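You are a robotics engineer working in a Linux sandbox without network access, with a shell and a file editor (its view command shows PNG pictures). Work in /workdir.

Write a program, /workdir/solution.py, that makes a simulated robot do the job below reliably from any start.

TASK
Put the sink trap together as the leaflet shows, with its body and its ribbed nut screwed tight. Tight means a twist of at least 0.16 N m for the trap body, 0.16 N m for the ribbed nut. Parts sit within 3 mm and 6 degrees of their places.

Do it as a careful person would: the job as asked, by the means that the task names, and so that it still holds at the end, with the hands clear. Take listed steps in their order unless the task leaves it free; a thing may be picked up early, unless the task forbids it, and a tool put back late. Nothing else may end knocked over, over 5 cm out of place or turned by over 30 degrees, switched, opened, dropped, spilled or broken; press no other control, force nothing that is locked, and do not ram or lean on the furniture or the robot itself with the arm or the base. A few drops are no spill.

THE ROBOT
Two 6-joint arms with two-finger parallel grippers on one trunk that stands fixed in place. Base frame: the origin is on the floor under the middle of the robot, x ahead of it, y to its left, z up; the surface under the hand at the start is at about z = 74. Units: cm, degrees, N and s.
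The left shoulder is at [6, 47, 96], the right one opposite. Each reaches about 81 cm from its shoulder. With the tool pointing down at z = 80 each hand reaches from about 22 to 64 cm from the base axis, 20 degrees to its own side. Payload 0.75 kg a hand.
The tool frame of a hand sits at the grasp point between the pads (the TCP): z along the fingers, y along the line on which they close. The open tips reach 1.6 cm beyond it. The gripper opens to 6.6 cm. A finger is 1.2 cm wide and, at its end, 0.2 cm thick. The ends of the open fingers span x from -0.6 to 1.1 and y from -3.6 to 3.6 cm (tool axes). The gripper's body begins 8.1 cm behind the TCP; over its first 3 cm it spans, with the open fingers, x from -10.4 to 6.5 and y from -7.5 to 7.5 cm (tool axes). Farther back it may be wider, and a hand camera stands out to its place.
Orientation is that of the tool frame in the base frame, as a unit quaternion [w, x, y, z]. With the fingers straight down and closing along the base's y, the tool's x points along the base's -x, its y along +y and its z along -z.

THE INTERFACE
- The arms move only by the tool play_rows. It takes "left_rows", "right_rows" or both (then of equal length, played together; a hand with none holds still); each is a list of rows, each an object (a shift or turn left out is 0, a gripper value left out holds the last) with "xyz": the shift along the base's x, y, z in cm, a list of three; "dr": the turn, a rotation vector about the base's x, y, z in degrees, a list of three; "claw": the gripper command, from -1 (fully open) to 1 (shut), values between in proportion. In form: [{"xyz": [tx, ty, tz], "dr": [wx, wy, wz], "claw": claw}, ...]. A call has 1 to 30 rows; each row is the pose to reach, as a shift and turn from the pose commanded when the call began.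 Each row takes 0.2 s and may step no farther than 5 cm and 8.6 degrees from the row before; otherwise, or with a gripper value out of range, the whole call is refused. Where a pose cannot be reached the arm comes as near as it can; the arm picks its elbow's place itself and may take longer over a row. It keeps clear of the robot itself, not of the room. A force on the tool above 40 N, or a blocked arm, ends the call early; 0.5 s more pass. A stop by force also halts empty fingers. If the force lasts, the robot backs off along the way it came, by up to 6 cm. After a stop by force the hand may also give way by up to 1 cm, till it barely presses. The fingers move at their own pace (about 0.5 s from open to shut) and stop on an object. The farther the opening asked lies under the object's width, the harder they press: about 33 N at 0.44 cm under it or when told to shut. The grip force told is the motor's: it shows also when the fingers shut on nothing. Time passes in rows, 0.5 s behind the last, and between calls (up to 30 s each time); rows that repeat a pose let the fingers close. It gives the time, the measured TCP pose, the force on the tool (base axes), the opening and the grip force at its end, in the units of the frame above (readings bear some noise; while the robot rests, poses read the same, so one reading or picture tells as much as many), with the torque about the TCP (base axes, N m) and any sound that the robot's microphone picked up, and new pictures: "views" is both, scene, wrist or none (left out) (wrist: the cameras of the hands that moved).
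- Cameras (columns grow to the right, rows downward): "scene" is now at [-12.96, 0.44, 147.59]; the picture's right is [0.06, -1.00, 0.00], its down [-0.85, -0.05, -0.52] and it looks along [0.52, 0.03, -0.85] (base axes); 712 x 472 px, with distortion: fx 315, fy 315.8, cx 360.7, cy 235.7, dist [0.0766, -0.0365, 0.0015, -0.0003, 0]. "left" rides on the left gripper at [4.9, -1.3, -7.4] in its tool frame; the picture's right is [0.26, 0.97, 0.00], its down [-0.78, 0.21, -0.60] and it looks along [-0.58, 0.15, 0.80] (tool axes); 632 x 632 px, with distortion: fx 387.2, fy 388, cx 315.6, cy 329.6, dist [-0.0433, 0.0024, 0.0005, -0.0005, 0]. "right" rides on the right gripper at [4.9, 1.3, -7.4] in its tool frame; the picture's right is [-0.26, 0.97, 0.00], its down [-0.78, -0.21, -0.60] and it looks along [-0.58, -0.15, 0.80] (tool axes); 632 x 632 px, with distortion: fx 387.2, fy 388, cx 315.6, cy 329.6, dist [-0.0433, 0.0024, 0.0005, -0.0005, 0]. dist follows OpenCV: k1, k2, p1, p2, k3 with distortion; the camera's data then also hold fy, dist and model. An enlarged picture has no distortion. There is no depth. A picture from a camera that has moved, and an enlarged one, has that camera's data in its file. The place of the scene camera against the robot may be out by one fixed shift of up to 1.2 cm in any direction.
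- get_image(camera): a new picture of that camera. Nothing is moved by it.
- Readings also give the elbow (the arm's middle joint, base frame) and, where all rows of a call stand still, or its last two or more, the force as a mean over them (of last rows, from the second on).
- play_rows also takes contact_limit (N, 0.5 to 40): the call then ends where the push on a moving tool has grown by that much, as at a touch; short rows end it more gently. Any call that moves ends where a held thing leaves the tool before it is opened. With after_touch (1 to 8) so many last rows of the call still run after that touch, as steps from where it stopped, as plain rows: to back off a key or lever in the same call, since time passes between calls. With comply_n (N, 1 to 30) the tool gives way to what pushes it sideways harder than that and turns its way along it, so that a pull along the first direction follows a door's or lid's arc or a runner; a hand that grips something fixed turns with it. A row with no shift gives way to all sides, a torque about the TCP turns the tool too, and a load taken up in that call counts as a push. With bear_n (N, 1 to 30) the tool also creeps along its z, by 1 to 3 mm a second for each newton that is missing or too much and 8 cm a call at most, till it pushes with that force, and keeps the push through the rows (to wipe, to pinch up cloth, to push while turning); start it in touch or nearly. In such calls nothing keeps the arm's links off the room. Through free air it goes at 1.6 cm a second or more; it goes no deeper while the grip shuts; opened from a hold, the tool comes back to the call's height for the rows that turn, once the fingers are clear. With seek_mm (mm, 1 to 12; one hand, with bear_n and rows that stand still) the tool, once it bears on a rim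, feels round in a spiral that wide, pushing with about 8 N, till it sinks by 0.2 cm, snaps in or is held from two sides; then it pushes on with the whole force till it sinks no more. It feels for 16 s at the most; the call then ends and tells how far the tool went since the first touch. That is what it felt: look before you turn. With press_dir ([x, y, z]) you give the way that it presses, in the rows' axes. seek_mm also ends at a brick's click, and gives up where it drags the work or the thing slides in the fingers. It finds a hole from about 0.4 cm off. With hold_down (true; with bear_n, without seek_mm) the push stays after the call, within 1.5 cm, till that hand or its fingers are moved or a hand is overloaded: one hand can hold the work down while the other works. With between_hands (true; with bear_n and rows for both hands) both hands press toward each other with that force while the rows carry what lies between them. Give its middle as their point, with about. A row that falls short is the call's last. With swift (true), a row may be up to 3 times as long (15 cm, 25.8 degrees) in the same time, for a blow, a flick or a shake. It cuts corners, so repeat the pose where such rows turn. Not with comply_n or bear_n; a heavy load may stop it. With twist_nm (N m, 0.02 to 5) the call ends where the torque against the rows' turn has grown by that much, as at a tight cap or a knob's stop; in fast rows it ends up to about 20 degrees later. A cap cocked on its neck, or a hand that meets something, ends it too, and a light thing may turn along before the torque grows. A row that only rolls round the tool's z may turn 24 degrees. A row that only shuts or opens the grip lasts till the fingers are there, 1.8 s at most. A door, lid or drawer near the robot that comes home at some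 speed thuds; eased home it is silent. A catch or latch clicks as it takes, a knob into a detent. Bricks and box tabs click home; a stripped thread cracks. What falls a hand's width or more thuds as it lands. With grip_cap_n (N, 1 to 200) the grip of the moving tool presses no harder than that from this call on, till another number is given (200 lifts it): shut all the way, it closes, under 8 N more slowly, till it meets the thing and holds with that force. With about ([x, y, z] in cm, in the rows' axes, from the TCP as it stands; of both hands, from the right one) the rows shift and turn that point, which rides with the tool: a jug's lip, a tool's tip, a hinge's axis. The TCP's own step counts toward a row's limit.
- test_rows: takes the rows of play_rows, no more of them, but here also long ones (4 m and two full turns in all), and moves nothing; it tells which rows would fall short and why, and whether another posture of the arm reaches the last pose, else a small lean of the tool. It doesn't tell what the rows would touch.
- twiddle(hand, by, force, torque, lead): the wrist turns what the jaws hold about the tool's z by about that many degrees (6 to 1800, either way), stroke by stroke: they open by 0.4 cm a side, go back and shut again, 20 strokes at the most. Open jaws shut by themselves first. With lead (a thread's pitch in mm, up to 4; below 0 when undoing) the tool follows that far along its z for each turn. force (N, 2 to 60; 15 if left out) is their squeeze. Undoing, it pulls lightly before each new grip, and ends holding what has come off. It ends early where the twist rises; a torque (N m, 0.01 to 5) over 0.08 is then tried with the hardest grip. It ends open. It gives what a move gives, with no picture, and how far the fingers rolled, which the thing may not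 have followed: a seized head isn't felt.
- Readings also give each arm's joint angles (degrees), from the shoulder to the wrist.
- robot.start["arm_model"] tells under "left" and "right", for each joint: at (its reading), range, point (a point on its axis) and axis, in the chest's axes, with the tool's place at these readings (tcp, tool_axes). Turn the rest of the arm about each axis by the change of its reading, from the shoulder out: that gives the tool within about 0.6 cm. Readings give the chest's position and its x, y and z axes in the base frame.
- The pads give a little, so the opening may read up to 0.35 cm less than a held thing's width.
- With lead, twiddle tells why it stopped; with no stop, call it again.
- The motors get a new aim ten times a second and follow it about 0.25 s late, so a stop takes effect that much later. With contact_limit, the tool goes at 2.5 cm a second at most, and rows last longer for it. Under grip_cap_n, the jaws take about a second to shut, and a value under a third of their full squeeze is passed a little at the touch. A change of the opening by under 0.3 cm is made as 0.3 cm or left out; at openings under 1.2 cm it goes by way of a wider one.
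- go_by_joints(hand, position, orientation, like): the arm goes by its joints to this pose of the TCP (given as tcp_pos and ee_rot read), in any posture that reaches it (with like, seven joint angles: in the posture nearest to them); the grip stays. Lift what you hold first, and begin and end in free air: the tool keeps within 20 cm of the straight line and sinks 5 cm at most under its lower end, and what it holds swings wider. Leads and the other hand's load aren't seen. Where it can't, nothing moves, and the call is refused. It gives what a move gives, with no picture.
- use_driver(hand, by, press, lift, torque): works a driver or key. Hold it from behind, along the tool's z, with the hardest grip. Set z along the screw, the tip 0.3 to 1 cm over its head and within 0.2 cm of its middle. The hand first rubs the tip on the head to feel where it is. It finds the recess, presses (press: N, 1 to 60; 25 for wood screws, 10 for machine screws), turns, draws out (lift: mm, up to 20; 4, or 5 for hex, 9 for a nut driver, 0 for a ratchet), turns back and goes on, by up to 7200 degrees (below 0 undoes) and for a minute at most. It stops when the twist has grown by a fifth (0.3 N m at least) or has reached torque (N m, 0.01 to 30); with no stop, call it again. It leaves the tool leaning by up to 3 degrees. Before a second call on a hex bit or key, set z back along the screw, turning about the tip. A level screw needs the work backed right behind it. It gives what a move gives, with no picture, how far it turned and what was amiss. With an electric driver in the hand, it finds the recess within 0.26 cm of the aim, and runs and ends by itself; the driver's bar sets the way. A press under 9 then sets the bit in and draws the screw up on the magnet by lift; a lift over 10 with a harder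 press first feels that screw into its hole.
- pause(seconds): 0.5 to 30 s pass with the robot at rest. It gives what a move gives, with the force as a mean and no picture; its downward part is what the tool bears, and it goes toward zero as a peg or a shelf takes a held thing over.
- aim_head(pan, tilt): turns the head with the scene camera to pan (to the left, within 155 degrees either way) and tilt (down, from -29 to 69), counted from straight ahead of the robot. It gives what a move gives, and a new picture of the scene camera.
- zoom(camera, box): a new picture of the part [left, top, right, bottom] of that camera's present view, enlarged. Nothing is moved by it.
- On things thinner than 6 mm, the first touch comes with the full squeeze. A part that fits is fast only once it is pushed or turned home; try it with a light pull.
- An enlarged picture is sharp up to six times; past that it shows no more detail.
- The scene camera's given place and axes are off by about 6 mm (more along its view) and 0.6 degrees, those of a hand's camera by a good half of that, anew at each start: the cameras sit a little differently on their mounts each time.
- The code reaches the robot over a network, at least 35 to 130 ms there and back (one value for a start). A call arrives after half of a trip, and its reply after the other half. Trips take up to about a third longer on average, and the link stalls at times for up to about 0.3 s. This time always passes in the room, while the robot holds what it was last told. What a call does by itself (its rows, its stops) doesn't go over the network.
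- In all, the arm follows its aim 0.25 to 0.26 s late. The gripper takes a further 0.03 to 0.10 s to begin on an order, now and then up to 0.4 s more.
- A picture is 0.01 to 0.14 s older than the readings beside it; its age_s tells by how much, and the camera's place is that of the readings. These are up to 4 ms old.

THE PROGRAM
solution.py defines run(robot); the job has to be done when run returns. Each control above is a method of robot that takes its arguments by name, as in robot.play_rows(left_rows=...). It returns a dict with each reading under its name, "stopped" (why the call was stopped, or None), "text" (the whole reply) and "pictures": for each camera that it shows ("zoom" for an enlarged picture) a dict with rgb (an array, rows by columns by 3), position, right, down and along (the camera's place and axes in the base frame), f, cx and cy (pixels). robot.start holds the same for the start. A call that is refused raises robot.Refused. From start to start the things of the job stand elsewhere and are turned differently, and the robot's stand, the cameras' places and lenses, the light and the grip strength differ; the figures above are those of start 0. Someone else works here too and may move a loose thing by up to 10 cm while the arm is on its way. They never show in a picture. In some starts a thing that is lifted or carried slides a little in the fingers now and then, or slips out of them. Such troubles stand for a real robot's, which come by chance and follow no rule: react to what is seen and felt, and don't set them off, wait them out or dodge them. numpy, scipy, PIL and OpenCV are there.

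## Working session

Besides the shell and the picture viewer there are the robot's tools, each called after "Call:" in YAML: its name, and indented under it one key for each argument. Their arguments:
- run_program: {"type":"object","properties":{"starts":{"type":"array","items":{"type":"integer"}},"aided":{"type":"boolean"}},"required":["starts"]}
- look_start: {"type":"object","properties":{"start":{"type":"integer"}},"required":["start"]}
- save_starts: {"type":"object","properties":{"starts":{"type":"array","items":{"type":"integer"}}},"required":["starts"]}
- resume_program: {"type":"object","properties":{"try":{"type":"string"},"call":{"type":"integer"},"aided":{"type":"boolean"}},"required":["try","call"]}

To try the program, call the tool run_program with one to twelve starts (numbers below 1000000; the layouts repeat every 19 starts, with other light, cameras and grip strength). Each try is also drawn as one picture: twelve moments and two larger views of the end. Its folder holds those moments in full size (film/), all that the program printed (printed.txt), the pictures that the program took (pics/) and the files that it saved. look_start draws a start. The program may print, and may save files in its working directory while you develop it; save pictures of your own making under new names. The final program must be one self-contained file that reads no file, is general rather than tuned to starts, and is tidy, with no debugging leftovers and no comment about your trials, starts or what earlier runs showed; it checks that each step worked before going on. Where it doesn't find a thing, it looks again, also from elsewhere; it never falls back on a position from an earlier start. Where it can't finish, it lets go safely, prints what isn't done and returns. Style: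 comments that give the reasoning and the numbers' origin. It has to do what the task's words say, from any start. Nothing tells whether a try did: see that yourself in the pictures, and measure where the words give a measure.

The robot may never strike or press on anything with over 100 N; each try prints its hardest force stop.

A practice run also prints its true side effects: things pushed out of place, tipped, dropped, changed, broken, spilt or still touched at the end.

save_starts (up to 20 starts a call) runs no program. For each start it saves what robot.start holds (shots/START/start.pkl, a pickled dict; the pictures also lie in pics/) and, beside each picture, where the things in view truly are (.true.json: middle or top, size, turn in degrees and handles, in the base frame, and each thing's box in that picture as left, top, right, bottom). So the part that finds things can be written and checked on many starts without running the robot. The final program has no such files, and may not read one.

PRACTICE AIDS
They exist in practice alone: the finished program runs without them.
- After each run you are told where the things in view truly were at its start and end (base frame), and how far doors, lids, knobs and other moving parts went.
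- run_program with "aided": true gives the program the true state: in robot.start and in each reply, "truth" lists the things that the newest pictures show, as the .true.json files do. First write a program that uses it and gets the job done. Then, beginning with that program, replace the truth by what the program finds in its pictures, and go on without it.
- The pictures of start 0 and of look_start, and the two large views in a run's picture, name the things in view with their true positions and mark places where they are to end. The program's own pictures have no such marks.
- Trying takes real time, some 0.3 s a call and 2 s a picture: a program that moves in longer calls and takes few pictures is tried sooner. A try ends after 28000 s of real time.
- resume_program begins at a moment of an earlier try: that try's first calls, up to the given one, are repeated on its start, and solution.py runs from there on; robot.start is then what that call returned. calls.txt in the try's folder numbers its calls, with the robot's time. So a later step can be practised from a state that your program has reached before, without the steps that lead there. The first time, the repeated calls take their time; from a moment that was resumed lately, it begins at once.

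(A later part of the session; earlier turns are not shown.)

```bash
cd /workdir; cat src/i_job*; cat rec.py build.py lg.sh
```

```text
# ------------------------------------------------------------------------------------------
# The job.
# ------------------------------------------------------------------------------------------
# What each part goes onto, and the heights on that at which it enters and comes to rest.
JOINTS = {BASKET: (BOWL, 5.6, 0.35), SEAL: (BOWL, 5.6, 4.2), BODY: (BOWL, 5.6, 5.5), PIPE: (BODY, 8.0, 5.8),
          WASHER: (PIPE, 8.5, 2.2), NUT: (PIPE, 6.58, 1.9), SOCKET: (PIPE, 8.5, 6.7),
          GRID: (SOCKET, 4.0, 2.42), STOPPER: (GRID, 1.8, 0.25)}
THREADS, PITCH = {BODY: 0.9, NUT: 0.9}, 0.3     # how far the screwed parts sink, and in one turn
TUBES = {SEAL: 2.5, WASHER: 1.6}                # the radius of what each ring goes over
# The task asks for 0.16 N m.  The roll joint's own friction adds up to 0.05 to the reading, and
# its noise is some 0.02, so a reading of 0.25 is safely tight, and 0.34 is aimed at.
TIGHT, FIRM = 0.25, 0.34
STROKE = 300        # degrees; the roll joint has 344
TRIES = 8           # for each step; setting a part down to take it anew is one of them


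def seat_of(part):
    """The place on its support nearest to where a part is; a screwed one may be on its way down."""
    rest = JOINTS[part.shape][2]
    height = np.clip(part.local[2, 3], rest - THREADS.get(part.shape, 0), rest)
    return pose(height * UP, yaw(bearing(part.local[:3, 0])))


class Job(Hands):
    def support(self, part):
        return self.parts[JOINTS[part.shape][0]]

    def top(self):
        """The point on the trap's axis that is level with its highest part."""
        height = max(apply(part.pose, part.shape.height * UP)[2] for part in self.trap())
        return np.r_[self.parts[BOWL].pose[:2, 3], height]

    def cameras(self, arm):
        return [arm.camera, self.scene if arm.other.parked else arm.other.camera]

    def prepare(self):
        for arm in self.arms:
            arm.settle()
            self.move(arm, arm.by_joints(arm.angles, arm.solve(arm.parking)))
            arm.parked = True
        self.find_board()
        self.survey()
        for arm in self.arms:
            self.calibrate(arm)
        self.find_board()       # the scene camera's error is known by now, too
        self.survey()
        # Each ring lies on two bars that run along x, 1 cm past it on either side.
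        self.bars = [self.parts[ring].pose[:3, 3] + [(x * (ring.radius + 1), y * ring.radius, -0.1)
                                                     for x in np.linspace(-1, 1, 9) for y in (-0.42, 0.42)]
                     for ring in RINGS if self.parts[ring].found]
        self.prepared = True

    def stand(self, bowl):
        """The trap is built where both hands reach it and have room; the bowl is taken there."""
        self.site = bowl.pose[:3, 3]
        best = min(self.places(1.0, -4.2), key=self.site_cost)
        # Moving it is worth a small gain at first, and only a large one once it is loaded.
        if lean(bowl.pose) > 3 or self.site_cost(self.site) > self.site_cost(best) + (4 if bowl.fitted else 0.7):
            self.site, bowl.fitted = best, len(self.trap()) > 1
            goals = spins(pose(best))
            plan = self.plan(bowl, bowl.pose, goals, 0)
            return self.shift(bowl, plan if plan.arm else self.relay(bowl, goals))
        bowl.fitted = True

    def add(self, part):
        """Take a part to the trap, by way of the board if no one grip serves at both ends."""
        support, (_, entry, rest) = self.support(part), JOINTS[part.shape]
        goals = spins(upright(support.pose) @ pose((entry + 0.7 if part.shape in RINGS else rest) * UP))
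        lift = self.top()[2] + 2 - goals[0][2, 3]
        if part.shape is PIPE and lean(part.pose) > 45 and part.pose[0, 2] > 0:     # its ends are alike
            part.local = part.local @ pose(PIPE.height * UP, pitch(180))
        plan = self.plan(part, part.pose, goals, lift)
        # A cost of 6 is a grip with 6 mm of room, or at the limit of a joint and rolled as well.
        relay = self.relay(part, goals, lift, plan.cost - 2) if plan.cost > 6 else Plan()
        if relay.arm or not plan.arm:
            return self.shift(part, relay)
        arm = plan.arm
        self.pick(part, plan)
        self.go(arm, pose(lift * UP) @ plan.goal @ inverse(part.local), sinking=True)
        self.observe_from(arm.other, apply(support.pose, support.shape.height * UP))
        (self.hook if part.shape in RINGS else self.insert)(arm, plan.goal)
        self.release(arm, support)
        self.withdraw(arm)
        self.inspect(part, self.cameras(arm))
        if not part.fitted:
            raise Trouble(f"the {part.shape.name} isn't in its place")

    def sight_support(self, views, support):
        """The trap is loose on the board and its upper parts have play, so a touch shifts them."""
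        bowl = self.parts[BOWL]
        for share in (1, 5):
            self.belief.loosen(bowl, [0.07 * share, 0.07 * share, 0, 0, 0, 0])
            if self.sight(views, support, [[0.01, 0.01, 0.01, 0.4 * share, 0.4 * share, 0]], support.local[:3, 3]):
                return True
        return False

    def aim(self, arm):
        """Measure the load against the mouth of its support, with both hands' cameras."""
        part, support = arm.load, self.support(arm.load)
        points = apply(support.pose, support.shape.skin)
        views = self.watch(arm, self.cameras(arm), corners(points[points[:, 2] > points[:, 2].max() - 6], 0.5))
        if not views or not self.sight_support(views, support):
            raise Trouble(f"the {part.shape.name} isn't seen over the {support.shape.name}")

    def insert(self, arm, goal):
        """Lower the load into its support.  The tightest fits have 0.5 mm of play, so it may land
        on the rim; then it goes up and tries again, later on a little off the measured axis."""
        part, support, (_, entry, rest) = arm.load, self.support(arm.load), JOINTS[arm.load.shape]

        def mark(height):
            return apply(support.pose, height * UP) + aside

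        def sink(height, **options):
            return arm.glide(mark(height), part.local[:3, 3], **options)
        self.aim(arm)
        for aside in [0, 0, *(0.07 * heading(angle) for angle in range(0, 1000, 144))]:
            axes = turn(swing(goal[:3, 2], support.pose[:3, 2])) @ goal[:3, :3]
            self.move(arm, arm.run_up(pose(mark(entry + 1.3), axes) @ inverse(part.local)), sinking=True)
            sink(entry + 0.25)
            self.aim(arm)
            depth = max(entry - 0.6, rest)
            sink(depth)
            if part.pose[2, 3] < mark(depth)[2] + 0.25:
                # It is only let down, not pressed: the loose trap would rock.
                return sink(rest + 0.1, within=0.1)
        raise Trouble(f"the {part.shape.name} doesn't go in")

    def hook_pose(self, arm, goal):
        """The tool's pose in which a ring, tilted by 8 degrees, has its far side down behind the
        tube and the fingertips just over the rim.  Also that side's inner edge in the tool frame,
        and the way from it to the fingers, which is across the arm."""
        ring = arm.load
        rim = apply(self.support(ring).pose, JOINTS[ring.shape][1] * UP)
        pinched = unit(apply(inverse(ring.local), PINCH) * [1, 1, 0])
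        way = np.cross(UP, heading(bearing(rim - arm.shoulder)))
        way *= np.sign(way @ goal[:3, :3] @ pinched)
        tool = pose(axes=turn(8 * np.cross(way, UP)) @ yaw(bearing(way) - bearing(pinched))) @ inverse(ring.local)
        edge = apply(ring.local, -ring.shape.solids[0].start[:, 0].min() * pinched)
        shift = rim - TUBES[ring.shape] * way - apply(tool, edge)
        shift[2] = rim[2] + 0.15 - skin(fingers_at(arm.width), tool)[:, 2].min()
        return pose(shift) @ tool, edge, way

    def hook(self, arm, goal):
        """A ring can't be lowered over its tube with a finger inside it.  Its far side is hooked
        behind the tube and drawn snug, which centres it; let go, it drops round the tube."""
        for height in (2.5, 1.3):
            self.aim(arm)
            tool, edge, way = self.hook_pose(arm, goal)
            self.move(arm, arm.straight(arm.pose, pose(height * UP - 0.3 * way) @ tool)[:-1]
                      + arm.run_up(pose(height * UP - 0.3 * way) @ tool), sinking=True)
        arm.glide(apply(tool, edge) - 0.3 * way + 0.05 * UP, edge, within=0.08)
        arm.sidestep(apply(tool, edge) + 0.08 * way, edge)

    def has_its_tint(self, views, ring):
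        """A ring's outline is much like that of what it lies against, so its colour has to tell."""
        support, expected = self.support(ring), np.subtract(TINTS[ring.shape], TINTS[JOINTS[ring.shape][0]])
        wall = apply(ring.pose, [ring.shape.radius * heading(angle) + ring.shape.middle for angle in range(0, 360, 10)])
        for view in views:
            shown = wall[ring.thing().visible(view, wall, self.in_the_way(view.camera, ring))]
            behind = support.thing().face(view, self.in_the_way(view.camera, support))
            if len(shown) > 3 and len(behind) > 3:
                tint = view.tint(shown) - view.tint(behind)
                if tint_misfit(tint, expected) < tint_misfit(tint, 0):
                    return True
        return False

    def inspect(self, part, cameras):
        """See whether a part is in its place on the trap, somewhere else on it, or not there."""
        support, (_, entry, rest) = self.support(part), JOINTS[part.shape]
        if part.carrier is not support:
            part.local, part.carrier = pose(rest * UP), support
        seat, part.found = seat_of(part), True
        perches = [pose((height - seat[2, 3]) * UP) @ seat for height in np.arange(rest + 0.5, entry + 0.7, 0.6)]
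        perches += [about(height * UP, 15 * heading(angle), (height - seat[2, 3]) * UP) @ seat
                    for height in (entry, entry + 0.6) for angle in range(0, 360, 60)]
        region = corners(np.concatenate([skin(part.members, support.pose @ at) for at in (seat, perches[0], perches[-1])]
                                        + [apply(support.pose, support.shape.skin)]), 0.5)
        views = [self.picture(camera, region) for camera in cameras]
        part.local = seat
        self.sight_support(views, support)
        part.found = any(self.measure_from(guesses, spread, views, part)
                         and (part.shape not in RINGS or self.has_its_tint(views, part))
                         for guesses, spread in (([seat], [0.06, 0.06, 0.15, 1.5, 1.5, 6]),
                                                 (perches, [0.25, 0.25, 0.3, 5, 5, 10])))
        # The task allows 3 mm and 6 degrees; the rest is left for the measurement.
        miss = inverse(seat_of(part)) @ part.local
        part.fitted = part.found and length(miss[:3, 3]) < 0.25 and lean(miss) < 4.5
        if not part.found:
            part.carrier = None

    def review(self, part):
        """After a mishap: has the part got onto the trap, and are the ones before it still on?"""
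        cameras = [arm.camera for arm in self.arms if self.observe_from(arm, self.top() - 3 * UP)] or [self.scene]
        earlier = [other for other in self.trap()[:0:-1] if other is not part]
        for other in [part] * bool(part.carrier or not part.found) + earlier:
            if not other.tight:
                self.inspect(other, cameras)
            if other.fitted:
                break
        for arm in self.arms:
            self.park(arm)

    def screw(self, part):
        """Turn a part down its thread, stroke by stroke, with the tool upright on its axis."""
        arm = self.arms[np.argmin(self.reaches(part.pose[:3, 3]))]
        tips, home = PINCH * UP, JOINTS[part.shape][2] - THREADS[part.shape]

        def over(height, way=1):
            tool = pose(apply(part.pose, GRIPS[part.shape][1] * UP) + height * UP + tips, DOWN)
            return tool @ pose(axes=yaw(-way * STROKE / 2 - arm.solve(tool)[5] + arm.offset.value[5]))
        arm.open_to(opening(part.shape))
        self.go(arm, over(3))
        self.observe_from(arm.other, apply(part.pose, part.pivot))
        twist = 0.0
        for _ in range(8):      # three turns make four strokes
            self.inspect(part, self.cameras(arm))
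            if not part.fitted:
                raise Trouble(f"the {part.shape.name} isn't on its thread")
            if twist > TIGHT and part.local[2, 3] < home + 0.2:
                break
            way = -1 if twist > TIGHT else 1        # one that binds before it is down is cocked
            self.go(arm, over(2, way), sinking=True)
            arm.glide(apply(over(0, way), tips), tips)
            twist = self.stroke(arm, part, way)
            self.withdraw(arm, 2.6)
        else:
            raise Trouble(f"the {part.shape.name} doesn't get tight")
        part.tight = twist
        # At the last the whole trap turns on the board, and the outlet with it.
        body = self.parts[BODY]
        views = [self.picture(camera, corners(apply(body.pose, BODY.centre)[None], 8)) for camera in self.cameras(arm)]
        self.measure_from([seat_of(body) @ pose(axes=yaw(angle)) for angle in range(-90, 21, 15)],
                          [0.05, 0.05, 0.05, 0.3, 0.3, 6], views, body)
        self.withdraw(arm)

    def stroke(self, arm, part, way):
        """Grip, turn once and let go.  Returns the twist if the thread came to its end, else 0.
        No hand fits under this one to hold the bowl; pressed down with 18 N, its rubber foot
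        holds about 0.25 N m, and then slips, so that the thread can't be overtightened."""
        arm.open_to(0.0)
        if not fits_width(arm, part.shape):
            raise Trouble(f"the fingers didn't get the {part.shape.name}")
        start, twist = arm.read[5], 0.0
        step = way * STROKE / 5 * (ROLL + PITCH / 360 * arm.sinking(arm.angles))
        arm.send([arm.command + arm.push(18)] * 2)
        for _ in range(5):
            turned = arm.send([arm.command + step] * 2, twist_nm=0.25 if way > 0 else 0.5)
            if not turned or arm.twist > 0.2:
                twist = self.tighten(arm) if way > 0 else 0.0
                break
        arm.settle()
        arm.open_to(opening(part.shape))
        angle = arm.read[5] - start
        part.local = part.local @ pose(-angle / 360 * PITCH * UP, yaw(-angle))
        self.belief.loosen(self.parts[BOWL], [0.2, 0.2, 0, 0, 0, 0])
        return twist

    def tighten(self, arm):
        """Press harder, but well under the stop at 40 N, and wind the twist up by the degree;
        the roll joint gives 0.18 N m for each degree by which it is held back."""
        arm.settle()
        arm.send([arm.command + arm.push(24)] * 2)
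        twists = [0.0]
        while len(twists) < 12 and twists[-1] < FIRM and arm.send([arm.command + ROLL] * 3):
            twists.append(arm.twist)
        return float(np.mean(sorted(twists)[-2:]))

    def left_to_do(self):
        """The steps that remain, in the leaflet's order, as (name, method, part)."""
        bowl = self.parts[BOWL]
        steps = [("stand the bowl", self.stand, bowl)] * (not bowl.fitted or length(bowl.pose[:3, 3] - self.site) > 3)
        for shape in PARTS[1:]:
            part = self.parts[shape]
            steps += [(f"fit the {shape.name}", self.add, part)] * (not part.fitted)
            steps += [(f"screw the {shape.name} tight", self.screw, part)] * (shape in THREADS and not part.tight)
        return steps

    def advance(self, troubled):
        """Look at how things stand, and do the next step."""
        if not self.prepared:
            return self.prepare()
        for part in self.trap()[1:]:        # what the touches of the last step taught is stale
            part.local = seat_of(part)
            self.belief.forget(part, [0.02, 0.02, 0.02, 0.7, 0.7, 3], part.local[:3, 3])
        self.survey()
        bowl, part = self.parts[BOWL], self.left_to_do()[0][2]
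        if troubled and part is not bowl and bowl.found:
            self.review(part)
        for _, step, part in self.left_to_do()[:1]:
            for needed in (bowl, part):
                if not needed.found:
                    self.comb(needed)
                if not needed.found:
                    raise Trouble(f"the {needed.shape.name} isn't to be found")
            # A part that stands within 2 cm of the trap would soon be out of the hands' reach.
            for other in self.parts.values() if part is not bowl else ():
                if (other.found and not other.carrier and other not in (part, bowl) and not other.shifted
                        and gap([(BOWL, np.eye(4))], bowl.pose, skin(other.members, other.pose)) < 2):
                    other.shifted = True
                    return self.shift(other, self.relay(other))
            step(part)

    def recover(self):
        for arm in self.arms:
            for anywhere in (False, False, True):
                with contextlib.suppress(Trouble):
                    self.free(arm, anywhere)
                    break

    def work(self):
        tries, troubled = collections.Counter(), False
        while self.left_to_do() and tries[name := self.left_to_do()[0][0]] < TRIES:
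            tries[name] += 1
            try:
                self.advance(troubled)
                troubled = False
            except Trouble as trouble:
                print(f"To {name}: {trouble}.")
                troubled = True
                if self.board is not None:
                    self.recover()
        for arm in self.arms if self.board is not None else ():
            with contextlib.suppress(Trouble):
                self.park(arm)


def run(robot):
    job = Job(robot)
    job.work()
    if job.left_to_do():
        print("Not done:", ", ".join(name for name, _, _ in job.left_to_do()) + ".")
    else:
        print("The trap is together; the twists read", ", ".join(
            f"{job.parts[shape].tight:.2f} N m at the {shape.name}" for shape in THREADS) + ".")
# ---- dev only: recorder / checkpoints / logging
import pickle, os, glob, io, traceback, time as _time
np.set_printoptions(precision=2,suppress=True,linewidth=220)
DRAW=False
def LOG(*a): print(*a,file=open('out.txt','a'))
class Rec:
    def __init__(s,robot):
        s.r=robot; s.start=robot.start; s.Refused=robot.Refused; s.log=[]; s.truth={}; s.n=0; s.t=0; s.fmax=0; s.keep('start',{},robot.start)
    def keep(s,name,kw,r):
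        c=dict(r); c['pictures']={k:{a:b for a,b in p.items() if a!='rgb'} for k,p in r.get('pictures',{}).items()}; c.pop('text',None)
        s.log.append((name,kw,c)); s.t=r.get('time_s',s.t)
        for t in r.get('truth') or []: s.truth[t['name'].split()[-1]]=dict(t,n=s.n)
        for l in (r.get('text') or '').split('\n'):
            if any(w in l for w in ('sound','heard','thud','crack','click')) or (l.startswith('stopped') and 'torque grew' not in l): LOG('  !!',s.n,name,l[:200])
    def __getattr__(s,name):
        def call(**kw):
            s.n+=1
            try: r=getattr(s.r,name)(**kw)
            except s.Refused as e: LOG('  !! refused',s.n,name,str(e)[:300]); raise
            s.keep(name,kw,r); return r
        return call
    def save(s): pickle.dump(s.log,open('log.pkl','wb'))
def _named():
    d={k:v for k,v in globals().items() if isinstance(v,(Shape,type))}
    d['F1'],d['F-1']=FINGERS[1],FINGERS[-1]; return d
def checkpoint(W,label):
    W.arms[0].call(W.robot.pause,seconds=0.5)
    ids={id(v):k for k,v in _named().items() if not isinstance(v,type) or v.__module__==World.__module__}; ids[id(W.robot)]='robot'
    class P(pickle.Pickler):
        def persistent_id(s,o): return ids.get(id(o))
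        def reducer_override(s,o):
            if id(type(o)) in ids and not isinstance(o,type):
                d=dict(o.__dict__)
                if isinstance(o,View): d['_edges']={}; d['_layers']={}; d['rgb']=None
                return object.__new__,(type(o),),d
            return NotImplemented
    r=W.robot; key='%.2f_%.2f_%.2f'%(r.t,*r.log[-1][2]['left_tcp_pos'][:2])
    P(open(f'state_{key}.pkl','wb')).dump((W,r.truth,r.n)); LOG('== %s  t %.1f n %d (call %d)'%(label,r.t,r.n,len(r.log)-1))
def restore(robot):
    if not robot.start.get('time_s'): return None
    key='%.2f_%.2f_%.2f'%(robot.start['time_s'],*robot.start['left_tcp_pos'][:2]); fs=sorted(glob.glob(f'/workdir/runs/*/state_{key}.pkl'))
    if not fs: fs=sorted(glob.glob('/workdir/runs/*/state_%.2f_*.pkl'%robot.start['time_s']))
    d=_named(); d['robot']=robot
    class U(pickle.Unpickler):
        def persistent_load(s,k): return d[k]
    W,T,n=U(open(fs[-1],'rb')).load(); robot.truth={**T,**robot.truth}; robot.n=n
    for a in W.arms: a.note(robot.start)
    return W
def tr(W,*names):
    return ' '.join('%s%s t%d z%.1f%s'%(n[:4],t['centre'][:2],t['tilt'],t['foot_top_z'][0],'' if W.robot.n-t['n']<4 else '?') for n in names for t in [W.robot.truth.get(n)] if t)
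def _wrap(cls,name):
    def deco(f):
        old=getattr(cls,name); setattr(cls,name,lambda self,*a,**k: f(old,self,*a,**k))
    return deco
@_wrap(World,'fit')
def _(old,self,view,part):
    t=old(self,view,part); self._fit=t and (t.match,t.seen); return t
@_wrap(World,'measure')
def _(old,self,view,part):
    before=part.pose; ok=old(self,view,part); d=Thing(part.members,before).motion_to(part.pose)
    LOG('     m',self.robot.n,view.camera.name,part.shape.name,{True:'+',False:'-',None:'?'}[ok],'%.2f/%.0f'%(self._fit or (0,0)),d[:3],'rot %.1f lean %.1f'%(length(d[3:]),lean(part.pose)),part.pose[:3,3])
    view.pose=view.camera.pose
    if DRAW or ok is False:
        im=cv2.cvtColor(view.rgb,cv2.COLOR_RGB2BGR)
        for u,v in part.thing().outline(view,self.in_the_way(view.camera,part))[1]: cv2.circle(im,(int(u*8),int(v*8)),6,(0,0,255),-1,16,3)
        cv2.imwrite('m%04d_%s_%s.jpg'%(self.robot.n,view.camera.name,part.shape.name),im)
    return ok
@_wrap(World,'search')
def _(old,self,views,parts,**k):
    old(self,views,parts,**k)
    if parts: LOG('  search',self.robot.n,*['%s%s l%.0f'%(p.shape.name[:4],p.pose[:2,3],lean(p.pose)) if p.found else '**'+p.shape.name for p in parts])
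@_wrap(Arm,'shift')
def _(old,self,steps,**k):
    old(self,steps,**k)
    if getattr(self,'_goal',None) is not None:
        self._trace.append('%.0f,%.0f,%.0f(%.0f|%.0f)'%(*(100*(self._goal[0]-apply(self.pose,self._goal[1]))@yaw(self.angles[0])),100*self.behind(),self.force[2]))
@_wrap(Arm,'glide')
def _(old,self,goal,point,**k):
    self._goal=(goal,point); self._trace=['%.0f,%.0f,%.0f(|%.0f)'%(*(100*(goal-apply(self.pose,point))@yaw(self.angles[0])),self.force[2])]
    ok=old(self,goal,point,**k); self._goal=None
    LOG('    glide',self.robot.n,ok,*self._trace); return ok
@_wrap(Hands,'pick')
def _(old,self,part,plan):
    g=plan.grip; LOG('  pick',part.shape.name,plan.arm.side,'cost %.1f slant %.0f'%(plan.cost,-np.degrees(np.arctan2(g[2,0],-g[2,2]))),'q',plan.arm.solve(part.pose@g).round(0),'->',plan.arm.solve(plan.goal@g).round(0),plan.goal[:3,3],tr(self,part.shape.name))
    old(self,part,plan); LOG('  held',self.robot.n,plan.arm.width,'lean %.1f'%lean(part.pose),tr(self,part.shape.name))
@_wrap(Job,'aim')
def _(old,self,arm):
    old(self,arm); p=arm.load; s=self.support(p); rel=inverse(s.pose)@p.pose
    LOG('   aim',self.robot.n,rel[:3,3]@s.pose[:3,:3].T@yaw(arm.angles[0]),'lean %.1f'%lean(rel),tr(self,p.shape.name,s.shape.name))
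@_wrap(Job,'inspect')
def _(old,self,part,cameras):
    old(self,part,cameras); LOG('  inspect',self.robot.n,part.shape.name,part.found,part.fitted,part.local[:3,3],'lean %.1f'%lean(part.local),tr(self,part.shape.name,self.support(part).shape.name))
@_wrap(Job,'stroke')
def _(old,self,arm,part,way):
    k=len(self.robot.log); t=old(self,arm,part,way)
    LOG('  stroke',self.robot.n,way,'%.2f'%t,*['%.0f:%.2f/%.0f'%(c[arm.side+'_joint angles'][6],c[arm.side+'_torque'][2],length(c[arm.side+'_force'])) for _,_,c in self.robot.log[k:]]); return t
@_wrap(Job,'advance')
def _(old,self,troubled):
    checkpoint(self,self.left_to_do()[0][0]+(' (again)' if troubled else ''))
    try: old(self,troubled)
    except Trouble as e: LOG('  TROUBLE',self.robot.n,e); raise
@_wrap(Job,'prepare')
def _(old,self):
    old(self); LOG('  board',self.board.mean(0),tr(self,'board'),*[a.offset.value for a in self.arms])
    LOG('  errors',*['%s%s'%(s.name[:3],(p.pose[:2,3]-self.robot.truth[s.name]['centre'][:2]).round(1)) for s,p in self.parts.items() if s.name in self.robot.truth and s is not BODY])
_Job=Job
def run(robot):
    robot=Rec(robot); t0=_time.time()
    try:
        job=restore(robot) or Job(robot); job.work()
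        print('left:',[n for n,_,_ in job.left_to_do()][:1],'twists',[round(job.parts[s].tight,2) for s in THREADS],'calls',robot.n,'t',robot.t,'real %.0f'%(_time.time()-t0))
    except Exception: LOG(traceback.format_exc()); print(traceback.format_exc()[-600:])
    finally: robot.save()
import sys,glob
# python3 build.py [devfile]  -> solution.py
src=''.join(open(f).read() for f in sorted(glob.glob('/workdir/src/*.py')))
for f in sys.argv[1:]: src+='\n\n'+open(f).read()
open('/workdir/solution.py','w').write(src)
compile(src,'solution.py','exec'); print(len(src.split('\n')),'lines')
#!/bin/bash
# lg.sh RUNDIR-suffix [pattern to drop] : compact log
d=$(ls -d /workdir/runs/*$1 | tail -1); echo $d; grep -v "${2:-^     m \|^    glide}" $d/out.txt | cut -c1-${W:-200} | tail -${N:-100}
```

```bash
cd /workdir; N=200 W=230 ./lg.sh 040_start19; N=200 W=230 ./lg.sh 040_start20
```

```text
/workdir/runs/040_start19
== stand the bowl  t 2.1 n 2 (call 2)
  search 11 bowl[43.19 -4.11] l0 bask[38.16 23.03] l0 seal[31.01 10.93] l1 body[42.66  8.9 ] l91 pipe[52.5   2.34] l0 wash[ 31.03 -19.4 ] l3 nut[ 49.89 -31.85] l0 sock[51.54 -5.25] l0 grid[ 40.31 -21.46] l0 stop[ 42.6  -43.18] l0
  search 34 stop[ 40.4  -42.67] l0
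  board [37.5 -4. ] boar[38.0, -3.5] t0 z74.0? [-0.49  1.04 -1.65  0.08  1.3  -0.21] [ 0.53  0.01 -0.22 -4.02  1.17  0.58]
  errors bow[-0.2 -0.6] bas[-0.  -0.4] sea[-0.3 -0.5] pip[ 0.  -0.5] was[-0.4 -0.5] nut[-0.2 -0.8] soc[-0.1 -0.6] gri[-0.3 -0.6] sto[-0.4 -0.8]
== stand the bowl  t 63.7 n 35 (call 35)
  pick bowl left cost 2.3 slant 25 q [-55.  50.  66.  -1.  38.   2.] -> [-65.  37.  93. -19.  28.  37.] [25.7  -3.01 74.8 ] bowl[42.0, -3.5] t0 z74.8?
  held 54 5.62 lean 0.4 bowl[42.1, -3.5] t0 z76.7
== stand the bowl  t 107.9 n 67 (call 67)
== fit the basket  t 115.5 n 73 (call 73)
  pick basket left cost 0.9 slant 25 q [-31.  34.  91. -12.  77. 156.] -> [-70.  32.  94.   7.  29. -13.] [25.57 -2.98 75.15] bask[37.0, 23.5] t0 z74.8
  held 91 0.85 lean 0.3 bask[37.1, 23.5] t1 z76.8
   aim 96 [-0.18  0.14  7.57] lean 0.2 bask[26.0, -2.4] t1 z82.2 bowl[25.9, -2.7] t0 z74.8
   aim 102 [-0.07  0.    5.78] lean 0.4 bask[25.9, -2.6] t1 z80.5 bowl[25.9, -2.7] t0 z74.8
  inspect 117 basket True True [ 0.15 -0.01  0.42] lean 1.5 bask[26.0, -2.7] t0 z75.2 bowl[25.9, -2.7] t0 z74.8
== fit the seal  t 183.6 n 118 (call 118)
  pick seal left cost 0.4 slant 10 q [-54.  28. 112.   3.  30. -10.] -> [-66.  39.  78.   1.  53.  -5.] [25.72 -3.01 81.1 ] seal[29.5, 11.5] t0 z75.6
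  held 137 0.3 lean 4.5 seal[29.4, 11.8] t5 z80.6
   aim 141 [-0.04  0.04  8.54] lean 0.2 seal[26.0, -2.6] t0 z83.3 bowl[25.9, -2.7] t0 z74.8
   aim 144 [-0.03 -0.31  7.72] lean 7.7 seal[25.6, -2.7] t8 z81.9 bowl[25.9, -2.7] t0 z74.8
  inspect 154 seal True True [0.02 0.05 4.19] lean 0.3 seal[26.1, -2.6] t0 z79.0 bowl[26.0, -2.6] t0 z74.8
== fit the body  t 243.4 n 155 (call 155)
  pick body right cost 5.5 slant -45 q [ 76.  60.  56. -52.  60.  97.] -> [ 51.  50.  57.  36. 100.  53.] [25.87 -2.9  80.32] body[37.2, 7.7] t90 z73.7
  held 178 3.85 lean 89.8 body[37.0, 7.6] t90 z75.2
   aim 183 [-0.19  0.2   8.36] lean 1.1 body[25.4, -3.9] t1 z83.1 bowl[26.0, -2.6] t0 z74.8
   aim 189 [-0.01 -0.    5.85] lean 0.2 body[25.6, -3.9] t0 z80.6 bowl[26.0, -2.6] t0 z74.8
  inspect 194 body True True [0.02 0.   5.53] lean 0.2 body[25.6, -4.0] t0 z80.3 bowl[26.0, -2.6] t0 z74.8
== screw the body tight  t 308.4 n 195 (call 195)
  inspect 209 body True True [0.01 0.01 5.5 ] lean 0.2 body[25.6, -4.0] t0 z80.3 bowl[26.0, -2.6] t0 z74.8
  stroke 223 1 0.00 -150:0.00/9 -150:0.05/20 -91:0.10/24 -31:0.08/20 29:0.09/22 89:0.16/27 149:0.08/20 149:-0.03/8 149:-0.02/2
  inspect 226 body True True [ 0.01 -0.02  5.29] lean 0.3 body[27.0, -3.7] t0 z80.1 bowl[26.0, -2.7] t0 z74.8
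  stroke 243 1 0.00 -150:0.03/7 -150:0.05/21 -91:0.13/25 -31:0.11/23 29:0.13/21 89:0.13/28 149:0.09/25 149:-0.02/5 150:0.01/1
  inspect 246 body True True [-0.02  0.01  5.02] lean 0.1 body[27.3, -2.4] t0 z79.8 bowl[25.9, -2.8] t0 z74.8
  stroke 263 1 0.00 -150:-0.02/8 -150:0.04/26 -91:0.08/21 -31:0.08/20 29:0.07/19 89:0.11/26 149:0.10/20 149:0.01/6 150:0.00/2
  inspect 266 body True True [-0.   -0.01  4.75] lean 0.1 body[26.2, -1.6] t0 z79.6 bowl[25.8, -2.9] t0 z74.8
  stroke 296 1 0.20 -150:0.03/7 -150:0.05/29 -91:0.08/19 -31:0.12/23 30:0.08/18 84:-0.08/6 83:0.03/7 83:0.01/6 83:0.04/25 84:0.06/18 85:0.15/22 86:0.14/19 87:0.12/19 88:0.11/18 88:0.20/15 90:0.17/16 91:0.20/17 92:0.15/16 93:0.13/1
  inspect 299 body True True [-0.01  0.02  4.56] lean 0.3 body[24.2, -3.7] t0 z79.4 bowl[25.6, -3.4] t0 z74.8
  stroke 326 1 0.19 -150:0.00/7 -150:0.07/22 -135:-0.03/5 -136:-0.07/5 -136:-0.04/4 -136:0.07/24 -135:0.14/25 -134:0.09/22 -133:0.16/21 -132:0.14/20 -131:0.18/21 -130:0.11/18 -129:0.12/18 -128:0.20/19 -127:0.12/15 -126:0.13/16 -12
  inspect 329 body True True [-0.03  0.01  4.56] lean 0.2 body[24.1, -3.7] t0 z79.4 bowl[25.5, -4.0] t0 z74.8
  stroke 354 1 0.26 -150:0.01/5 -150:0.08/28 -135:-0.05/4 -135:0.00/5 -135:-0.01/6 -135:0.11/25 -135:0.16/25 -134:0.19/22 -133:0.17/18 -132:0.21/20 -131:0.12/17 -130:0.20/24 -129:0.20/23 -128:0.27/21 -127:0.24/19 -126:0.18/20 -125
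  inspect 357 body True True [-0.02  0.02  4.56] lean 0.3 body[24.2, -3.6] t0 z79.4 bowl[25.4, -4.4] t0 z74.8
== fit the pipe  t 594.6 n 361 (call 361)
  pick pipe left cost 0.4 slant 25 q [-45.  50.  63.   2.  42.  -5.] -> [-71.  26.  85.   3.  44.  -7.] [25.18 -4.74 85.27] pipe[50.6, 2.9] t0 z74.8
  held 385 3.06 lean 0.6 pipe[50.5, 3.0] t1 z76.8
   aim 389 [-0.15 -0.06  9.66] lean 0.3 pipe[25.3, -4.3] t0 z89.0 body[24.2, -3.6] t0 z79.4
   aim 395 [-0.02 -0.02  8.31] lean 0.2 pipe[25.4, -4.4] t0 z87.7 body[24.2, -3.6] t0 z79.4
  inspect 407 pipe True True [ 0.02 -0.08  5.84] lean 0.4 pipe[25.4, -4.3] t0 z85.2 body[24.2, -3.6] t0 z79.4
== fit the washer  t 672.3 n 408 (call 408)
  pick washer right cost 0.4 slant 10 q [ 48.  21. 124.  -1.  25.  -7.] -> [63. 16. 88.  1. 66. -3.] [25.14 -4.78 94.49] wash[29.5, -18.5] t0 z75.6
  held 426 0.3 lean 4.0 wash[29.5, -18.6] t4 z77.4
   aim 430 [ 0.   -0.06 10.22] lean 1.7 wash[25.4, -4.4] t1 z95.3 pipe[25.4, -4.3] t0 z85.2
   aim 433 [-0.05  0.09 10.63] lean 8.6 wash[25.2, -4.3] t8 z95.4 pipe[25.4, -4.3] t0 z85.2
  inspect 444 washer True False [-0.01  0.01  8.02] lean 19.1 wash[25.3, -4.3] t19 z92.3 pipe[25.4, -4.4] t0 z85.2
  TROUBLE 444 the washer isn't in its place
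== fit the washer (again)  t 741.3 n 451 (call 451)
  inspect 462 washer False False [-0.17 -0.    7.88] lean 0.4 wash[25.3, -4.3] t19 z92.3 pipe[25.4, -4.4] t0 z85.2
  inspect 464 pipe True True [ 0.04 -0.03  5.81] lean 0.7 pipe[25.4, -4.4] t0 z85.2 body[24.2, -3.6] t0 z79.4
  search 470 **washer
  search 475 **washer
  search 481 **washer
  TROUBLE 481 the washer isn't to be found
== fit the washer (again)  t 830.9 n 484 (call 484)
  search 488 **washer
  inspect 493 washer True False [0.03 0.02 7.72] lean 9.6 wash[25.3, -4.3] t19 z92.3 pipe[25.4, -4.4] t0 z85.2
  inspect 495 pipe True True [ 0.   -0.04  5.84] lean 0.2 pipe[25.4, -4.4] t0 z85.2 body[24.2, -3.6] t0 z79.4
  pick washer right cost 0.7 slant 10 q [  66.   19.   85.    0.   75. -105.] -> [68. 16. 88. -0. 66.  2.] [25.14 -4.74 94.63] wash[25.3, -4.3] t19 z92.3
  TROUBLE 510 the fingers didn't get the washer
== fit the washer (again)  t 894.1 n 515 (call 515)
  inspect 526 washer False False [-0.04 -0.    8.08] lean 6.6 wash[25.3, -4.3] t18 z92.3 pipe[25.4, -4.3] t0 z85.2
  inspect 528 pipe True True [ 0.04 -0.06  5.82] lean 0.4 pipe[25.4, -4.3] t0 z85.2 body[24.2, -3.6] t0 z79.4
  search 534 **washer
  search 539 **washer
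  search 545 **washer
  TROUBLE 545 the washer isn't to be found
== fit the washer (again)  t 983.2 n 548 (call 548)
  search 552 **washer
  inspect 557 washer False False [-0.07  0.02  7.75] lean 4.8 wash[25.3, -4.3] t18 z92.3 pipe[25.4, -4.3] t0 z85.2
  inspect 559 pipe True True [ 0.03 -0.08  5.8 ] lean 0.2 pipe[25.4, -4.3] t0 z85.2 body[24.2, -3.6] t0 z79.4
  search 565 **washer
  search 570 **washer
  search 576 **washer
  TROUBLE 576 the washer isn't to be found
== fit the washer (again)  t 1065.1 n 579 (call 579)
  search 583 **washer
  inspect 588 washer False False [-0.05 -0.01  8.07] lean 6.5 wash[25.3, -4.3] t18 z92.3 pipe[25.4, -4.3] t0 z85.2
  inspect 590 pipe True True [ 0.01 -0.06  5.83] lean 0.2 pipe[25.4, -4.3] t0 z85.2 body[24.2, -3.6] t0 z79.4
  search 596 **washer
  search 601 **washer
  search 607 **washer
  TROUBLE 607 the washer isn't to be found
== fit the washer (again)  t 1145.9 n 610 (call 610)
  search 614 **washer
  inspect 619 washer True False [-0.01 -0.01  8.09] lean 6.3 wash[25.3, -4.3] t18 z92.3 pipe[25.4, -4.3] t0 z85.2
  inspect 621 pipe True True [ 0.01 -0.06  5.84] lean 0.2 pipe[25.4, -4.3] t0 z85.2 body[24.2, -3.6] t0 z79.4
  pick washer left cost 0.6 slant 10 q [-70.  31.  66.   7.  70.  -4.] -> [-68.  34.  59.   0.  77.  -0.] [25.27 -4.65 94.64] wash[25.3, -4.3] t18 z92.3
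  held 637 0.56 lean 13.1 wash[25.4, -4.1] t14 z94.6
  TROUBLE 642 the washer isn't seen over the pipe
== fit the washer (again)  t 1234.1 n 655 (call 655)
  search 661 **washer
  inspect 666 washer False False [-0.7   1.51  9.76] lean 10.3 wash[43.6, 23.4] t68 z74.0 pipe[42.4, 19.6] t90 z74.5
  inspect 668 pipe True False [-0.07  0.27  5.8 ] lean 5.4 pipe[42.4, 19.6] t90 z74.5 body[24.2, -3.5] t0 z79.4
  pick pipe right cost 0.3 slant 25 q [ 64.  15. 101.   5.  45. -13.] -> [ 64.  12. 107.   5.  36. -11.] [25.27 -4.52 85.4 ] pipe[42.4, 19.6] t90 z74.5
  TROUBLE 674 the pipe isn't where it was
== fit the pipe (again)  t 1287.0 n 679 (call 679)
  search 684 pipe[44.34 23.14] l90 **washer
  pick pipe left cost 3.5 slant -35 q [ -57.   57.   71.   45.   89. -137.] -> [ -67.   21.   97.  -16.   28. -155.] [25.17 -4.62 85.39] pipe[42.4, 19.6] t90 z74.5
  held 705 3.05 lean 89.5 pipe[42.5, 19.5] t90 z76.5
   aim 711 [-0.28 -0.31  9.83] lean 1.3 pipe[25.2, -4.2] t179 z89.2 body[24.2, -3.5] t0 z79.4
   aim 717 [ 0.08 -0.12  8.21] lean 0.6 pipe[25.4, -4.5] t179 z87.6 body[24.2, -3.5] t0 z79.4
  inspect 728 pipe True True [ 0.   -0.08  5.73] lean 0.3 pipe[25.4, -4.3] t180 z85.2 body[24.3, -3.5] t0 z79.4
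/workdir/runs/040_start20
== stand the bowl  t 2.2 n 2 (call 2)
  search 11 bowl[40.19  1.58] l0 bask[43.67  9.37] l0 seal[27.7  16.79] l0 body[45.47 21.16] l90 pipe[49.23 40.42] l0 wash[ 27.58 -13.26] l2 nut[ 26.52 -29.45] l0 sock[ 50.77 -27.73] l0 grid[28.14  0.84] l0 stop[ 28.34 -20.35] l0
  board [37.5  2. ] boar[38.0, 1.5] t0 z74.0? [ 0.84 -1.72  2.2  -1.54  1.1   0.01] [ 0.37  0.18 -0.13  1.27  0.13  0.52]
  errors bow[-0.6  0.6] bas[-0.7  0.7] sea[-0.9  0.5] pip[-1.1  1. ] was[-0.5  0.3] nut[-0.3  0.3] soc[-0.2  0.7] gri[-0.7  0.4] sto[-0.4  0.3]
== stand the bowl  t 61.4 n 35 (call 35)
  pick bowl right cost 1.8 slant 25 q [54. 47. 73.  1. 35. -1.] -> [53. 40. 88.  2. 28. -4.] [39.47 -1.98 74.8 ] bowl[42.0, 1.5] t0 z74.8?
  held 54 5.61 lean 0.3 bowl[41.9, 1.4] t0 z76.4
== stand the bowl  t 106.2 n 68 (call 68)
== fit the basket  t 116.7 n 75 (call 75)
  pick basket left cost 0.7 slant 25 q [-44.  33.  94.   0.  28.  -0.] -> [-55.  41.  77.  -2.  37.   5.] [39.5  -1.96 75.15] bask[45.5, 9.1] t0 z74.8
  held 92 0.88 lean 0.7 bask[45.4, 9.2] t0 z80.5
   aim 96 [-0.13  0.01  7.31] lean 0.2 bask[40.1, -2.3] t1 z82.0 bowl[40.2, -2.5] t0 z74.8
   aim 101 [-0.1  -0.11  5.79] lean 0.7 bask[40.0, -2.4] t1 z80.5 bowl[40.2, -2.5] t0 z74.8
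  inspect 117 basket True True [ 0.05 -0.06  0.44] lean 1.2 bask[40.2, -2.5] t0 z75.2 bowl[40.2, -2.5] t0 z74.8
== fit the seal  t 172.5 n 118 (call 118)
  pick seal left cost 0.5 slant 10 q [-50.  23. 123.   3.  24. -10.] -> [-53.  52.  52.  -1.  66.   6.] [39.57 -2.15 81.11] seal[29.5, 16.5] t0 z75.6
  held 137 0.31 lean 2.2 seal[29.5, 16.4] t2 z77.4
   aim 141 [-0.39  0.16  8.68] lean 0.1 seal[40.1, -2.0] t0 z83.4 bowl[40.2, -2.5] t0 z74.8
   aim 144 [ 0.06 -0.26  7.86] lean 7.7 seal[40.0, -2.7] t8 z82.1 bowl[40.2, -2.5] t0 z74.8
  inspect 155 seal True True [0.04 0.02 4.2 ] lean 0.2 seal[40.2, -2.4] t0 z79.0 bowl[40.2, -2.4] t0 z74.8
== fit the body  t 230.5 n 156 (call 156)
  pick body left cost 6.5 slant 75 q [-42.  57.  52.  10.  83.  39.] -> [ -75.   56.   63.   79.   79. -118.] [39.66 -2.32 80.29] body[49.1, 17.2] t90 z73.7
  held 177 3.88 lean 90.5 body[48.9, 17.3] t90 z75.3
   aim 183 [ 0.04 -0.12  9.  ] lean 1.2 body[40.1, -0.9] t1 z83.7 bowl[40.2, -2.4] t0 z74.8
   aim 189 [0.11 0.03 5.89] lean 0.3 body[40.2, -0.7] t1 z80.5 bowl[40.2, -2.4] t0 z74.8
  inspect 203 body True True [ 0.04 -0.07  5.55] lean 0.5 body[40.2, -1.0] t0 z80.3 bowl[40.2, -2.5] t0 z74.8
== screw the body tight  t 309.5 n 204 (call 204)
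  inspect 218 body True True [0.08 0.   5.48] lean 0.5 body[40.2, -1.0] t0 z80.3 bowl[40.2, -2.5] t0 z74.8
  stroke 233 1 0.00 -150:-0.02/11 -150:0.00/20 -90:0.04/29 -30:0.04/21 29:0.07/30 89:0.05/21 150:0.12/21 150:-0.05/15 150:-0.03/6
  inspect 236 body True True [ 0.01 -0.02  5.25] lean 0.1 body[38.9, -1.8] t0 z80.1 bowl[40.1, -2.5] t0 z74.8
  stroke 253 1 0.00 -150:0.01/12 -150:-0.02/20 -90:0.10/32 -31:0.05/30 30:0.03/22 90:0.07/21 150:0.06/31 150:0.04/13 150:-0.03/5
  inspect 256 body True True [0.   0.02 5.  ] lean 0.4 body[38.8, -3.3] t0 z79.8 bowl[40.1, -2.6] t0 z74.8
  stroke 272 1 0.00 -150:-0.02/9 -150:-0.01/31 -90:0.05/19 -30:0.06/25 30:0.09/29 90:0.08/22 150:0.07/21 150:0.01/15 150:0.02/3
  inspect 275 body True True [0.   0.01 4.76] lean 0.2 body[40.0, -4.2] t0 z79.6 bowl[40.0, -2.7] t0 z74.8
  stroke 305 1 0.26 -150:-0.03/14 -150:0.01/26 -90:0.06/21 -30:0.06/24 30:0.08/30 84:-0.15/11 83:0.02/14 83:0.00/7 83:0.01/24 84:0.12/23 84:0.17/22 85:0.17/18 86:0.21/18 87:0.26/18 88:0.26/19 89:0.18/18 90:0.20/25 91:0.21/23 92:0.
  inspect 308 body True True [-0.   -0.    4.57] lean 0.2 body[40.9, -2.3] t0 z79.4 bowl[39.8, -3.2] t0 z74.8
== fit the pipe  t 517.3 n 312 (call 312)
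  pick pipe left cost 0.8 slant 15 q [ -7.  25. 109.  -3.  32.   7.] -> [-56.  44.  51.  -2.  70.   8.] [39.42 -3.   85.18] pipe[51.0, 40.2] t0 z74.8
  held 335 3.09 lean 0.6 pipe[50.9, 40.2] t1 z76.6
   aim 340 [-0.17 -0.25  9.99] lean 0.6 pipe[39.5, -3.1] t0 z89.4 body[40.9, -2.3] t0 z79.4
   aim 347 [-0.06  0.01  8.12] lean 0.4 pipe[39.8, -3.1] t0 z87.5 body[40.9, -2.3] t0 z79.4
  inspect 360 pipe True True [-0.02  0.03  5.75] lean 0.1 pipe[39.8, -3.2] t0 z85.2 body[40.9, -2.3] t0 z79.4
== fit the washer  t 592.4 n 361 (call 361)
  pick washer right cost 0.5 slant 10 q [ 53.  26. 114.  -2.  30.   0.] -> [51. 34. 59. -0. 77.  3.] [39.49 -3.09 94.36] wash[29.5, -13.5] t0 z75.6
  held 380 0.31 lean 0.9 wash[29.6, -13.5] t0 z77.5
   aim 384 [ 0.03  0.07 10.41] lean 0.6 wash[39.8, -3.1] t1 z95.5 pipe[39.8, -3.2] t0 z85.2
   aim 387 [ 0.04  0.18 10.86] lean 8.0 wash[39.6, -3.0] t8 z95.6 pipe[39.8, -3.2] t0 z85.2
  inspect 399 washer True False [-0.2   0.01  8.25] lean 4.6 wash[39.7, -3.0] t23 z92.1 pipe[39.8, -3.2] t0 z85.2
  TROUBLE 399 the washer isn't in its place
== fit the washer (again)  t 665.8 n 406 (call 406)
  inspect 417 washer False False [0.9  0.14 8.95] lean 15.2 wash[39.7, -3.0] t23 z92.1 pipe[39.8, -3.2] t0 z85.2
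  inspect 419 pipe True False [0.12 0.04 6.32] lean 1.2 pipe[39.8, -3.2] t0 z85.2 body[41.0, -2.3] t0 z79.4
  pick pipe left cost 0.3 slant 25 q [-56.  35.  70.   0.  49.   3.] -> [-55.  37.  67.  -3.  52.   8.] [39.62 -3.21 85.13] pipe[39.8, -3.2] t0 z85.2
  held 438 3.09 lean 0.3 pipe[39.9, -3.1] t0 z87.9
   aim 442 [0.12 0.01 9.29] lean 0.6 pipe[39.9, -3.3] t1 z88.6 body[40.9, -2.3] t0 z79.4
   aim 449 [0.04 0.07 8.09] lean 0.5 pipe[39.8, -3.2] t0 z87.5 body[40.9, -2.3] t0 z79.4
  inspect 461 pipe True True [ 0.04 -0.04  5.64] lean 0.1 pipe[39.8, -3.1] t0 z85.2 body[40.9, -2.3] t0 z79.4
== fit the washer  t 760.7 n 462 (call 462)
  search 469 **washer
  search 472 **washer
  search 477 **washer
  search 483 **washer
  TROUBLE 483 the washer isn't to be found
== fit the washer (again)  t 823.2 n 486 (call 486)
  search 490 **washer
  inspect 495 washer False False [0.75 1.12 8.17] lean 15.6 wash[39.7, -3.0] t24 z92.1 pipe[39.8, -3.1] t0 z85.2
  inspect 497 pipe True False [0.01 0.06 6.21] lean 0.1 pipe[39.8, -3.1] t0 z85.2 body[40.9, -2.3] t0 z79.4
  pick pipe left cost 0.2 slant 25 q [-56.  36.  68.  -2.  51.   5.] -> [-56.  37.  67.   0.  51.  -0.] [39.56 -3.23 85.19] pipe[39.8, -3.1] t0 z85.2
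  held 515 3.16 lean 1.5 pipe[39.9, -3.2] t1 z86.1
   aim 519 [0.   0.14 9.41] lean 0.6 pipe[39.8, -3.2] t0 z85.2 body[40.9, -2.3] t0 z79.4
   aim 526 [ 0.01 -0.03  7.96] lean 0.2 pipe[39.8, -3.2] t0 z85.2 body[40.9, -2.3] t0 z79.4
  inspect 539 pipe True True [ 0.01 -0.07  5.86] lean 0.4 pipe[39.8, -3.2] t0 z85.2 body[40.9, -2.3] t0 z79.4
== fit the washer  t 909.2 n 540 (call 540)
  search 547 **washer
  search 550 **washer
  search 555 **washer
  search 561 **washer
  TROUBLE 561 the washer isn't to be found
== fit the washer (again)  t 972.9 n 564 (call 564)
  search 568 **washer
  inspect 573 washer False False [-0.1  -0.    1.73] lean 0.8 wash[39.5, -2.8] t40 z91.5 pipe[39.8, -3.2] t0 z85.2
  inspect 575 pipe True True [-0.01 -0.03  5.82] lean 0.6 pipe[39.8, -3.2] t0 z85.2 body[40.9, -2.3] t0 z79.4
  search 581 **washer
  search 586 **washer
  search 592 **washer
  TROUBLE 592 the washer isn't to be found
== fit the washer (again)  t 1051.9 n 595 (call 595)
  search 599 **washer
  inspect 604 washer False False [-0.12 -0.01  1.71] lean 0.4 wash[39.5, -2.8] t40 z91.5 pipe[39.8, -3.2] t0 z85.2
  inspect 606 pipe True True [-0.   -0.02  5.81] lean 0.7 pipe[39.8, -3.2] t0 z85.2 body[40.9, -2.3] t0 z79.4
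  search 612 **washer
  search 617 **washer
  search 623 **washer
  TROUBLE 623 the washer isn't to be found
== fit the washer (again)  t 1130.2 n 626 (call 626)
  search 630 **washer
  inspect 634 washer False False [-0.1   0.01  1.71] lean 0.3 wash[39.5, -2.8] t40 z91.5 pipe[39.8, -3.2] t0 z85.2
  inspect 636 pipe True True [ 0.03 -0.08  5.83] lean 1.0 pipe[39.8, -3.2] t0 z85.2 body[40.9, -2.3] t0 z79.4
  search 641 **washer
  search 645 **washer
  search 650 **washer
  TROUBLE 650 the washer isn't to be found
```

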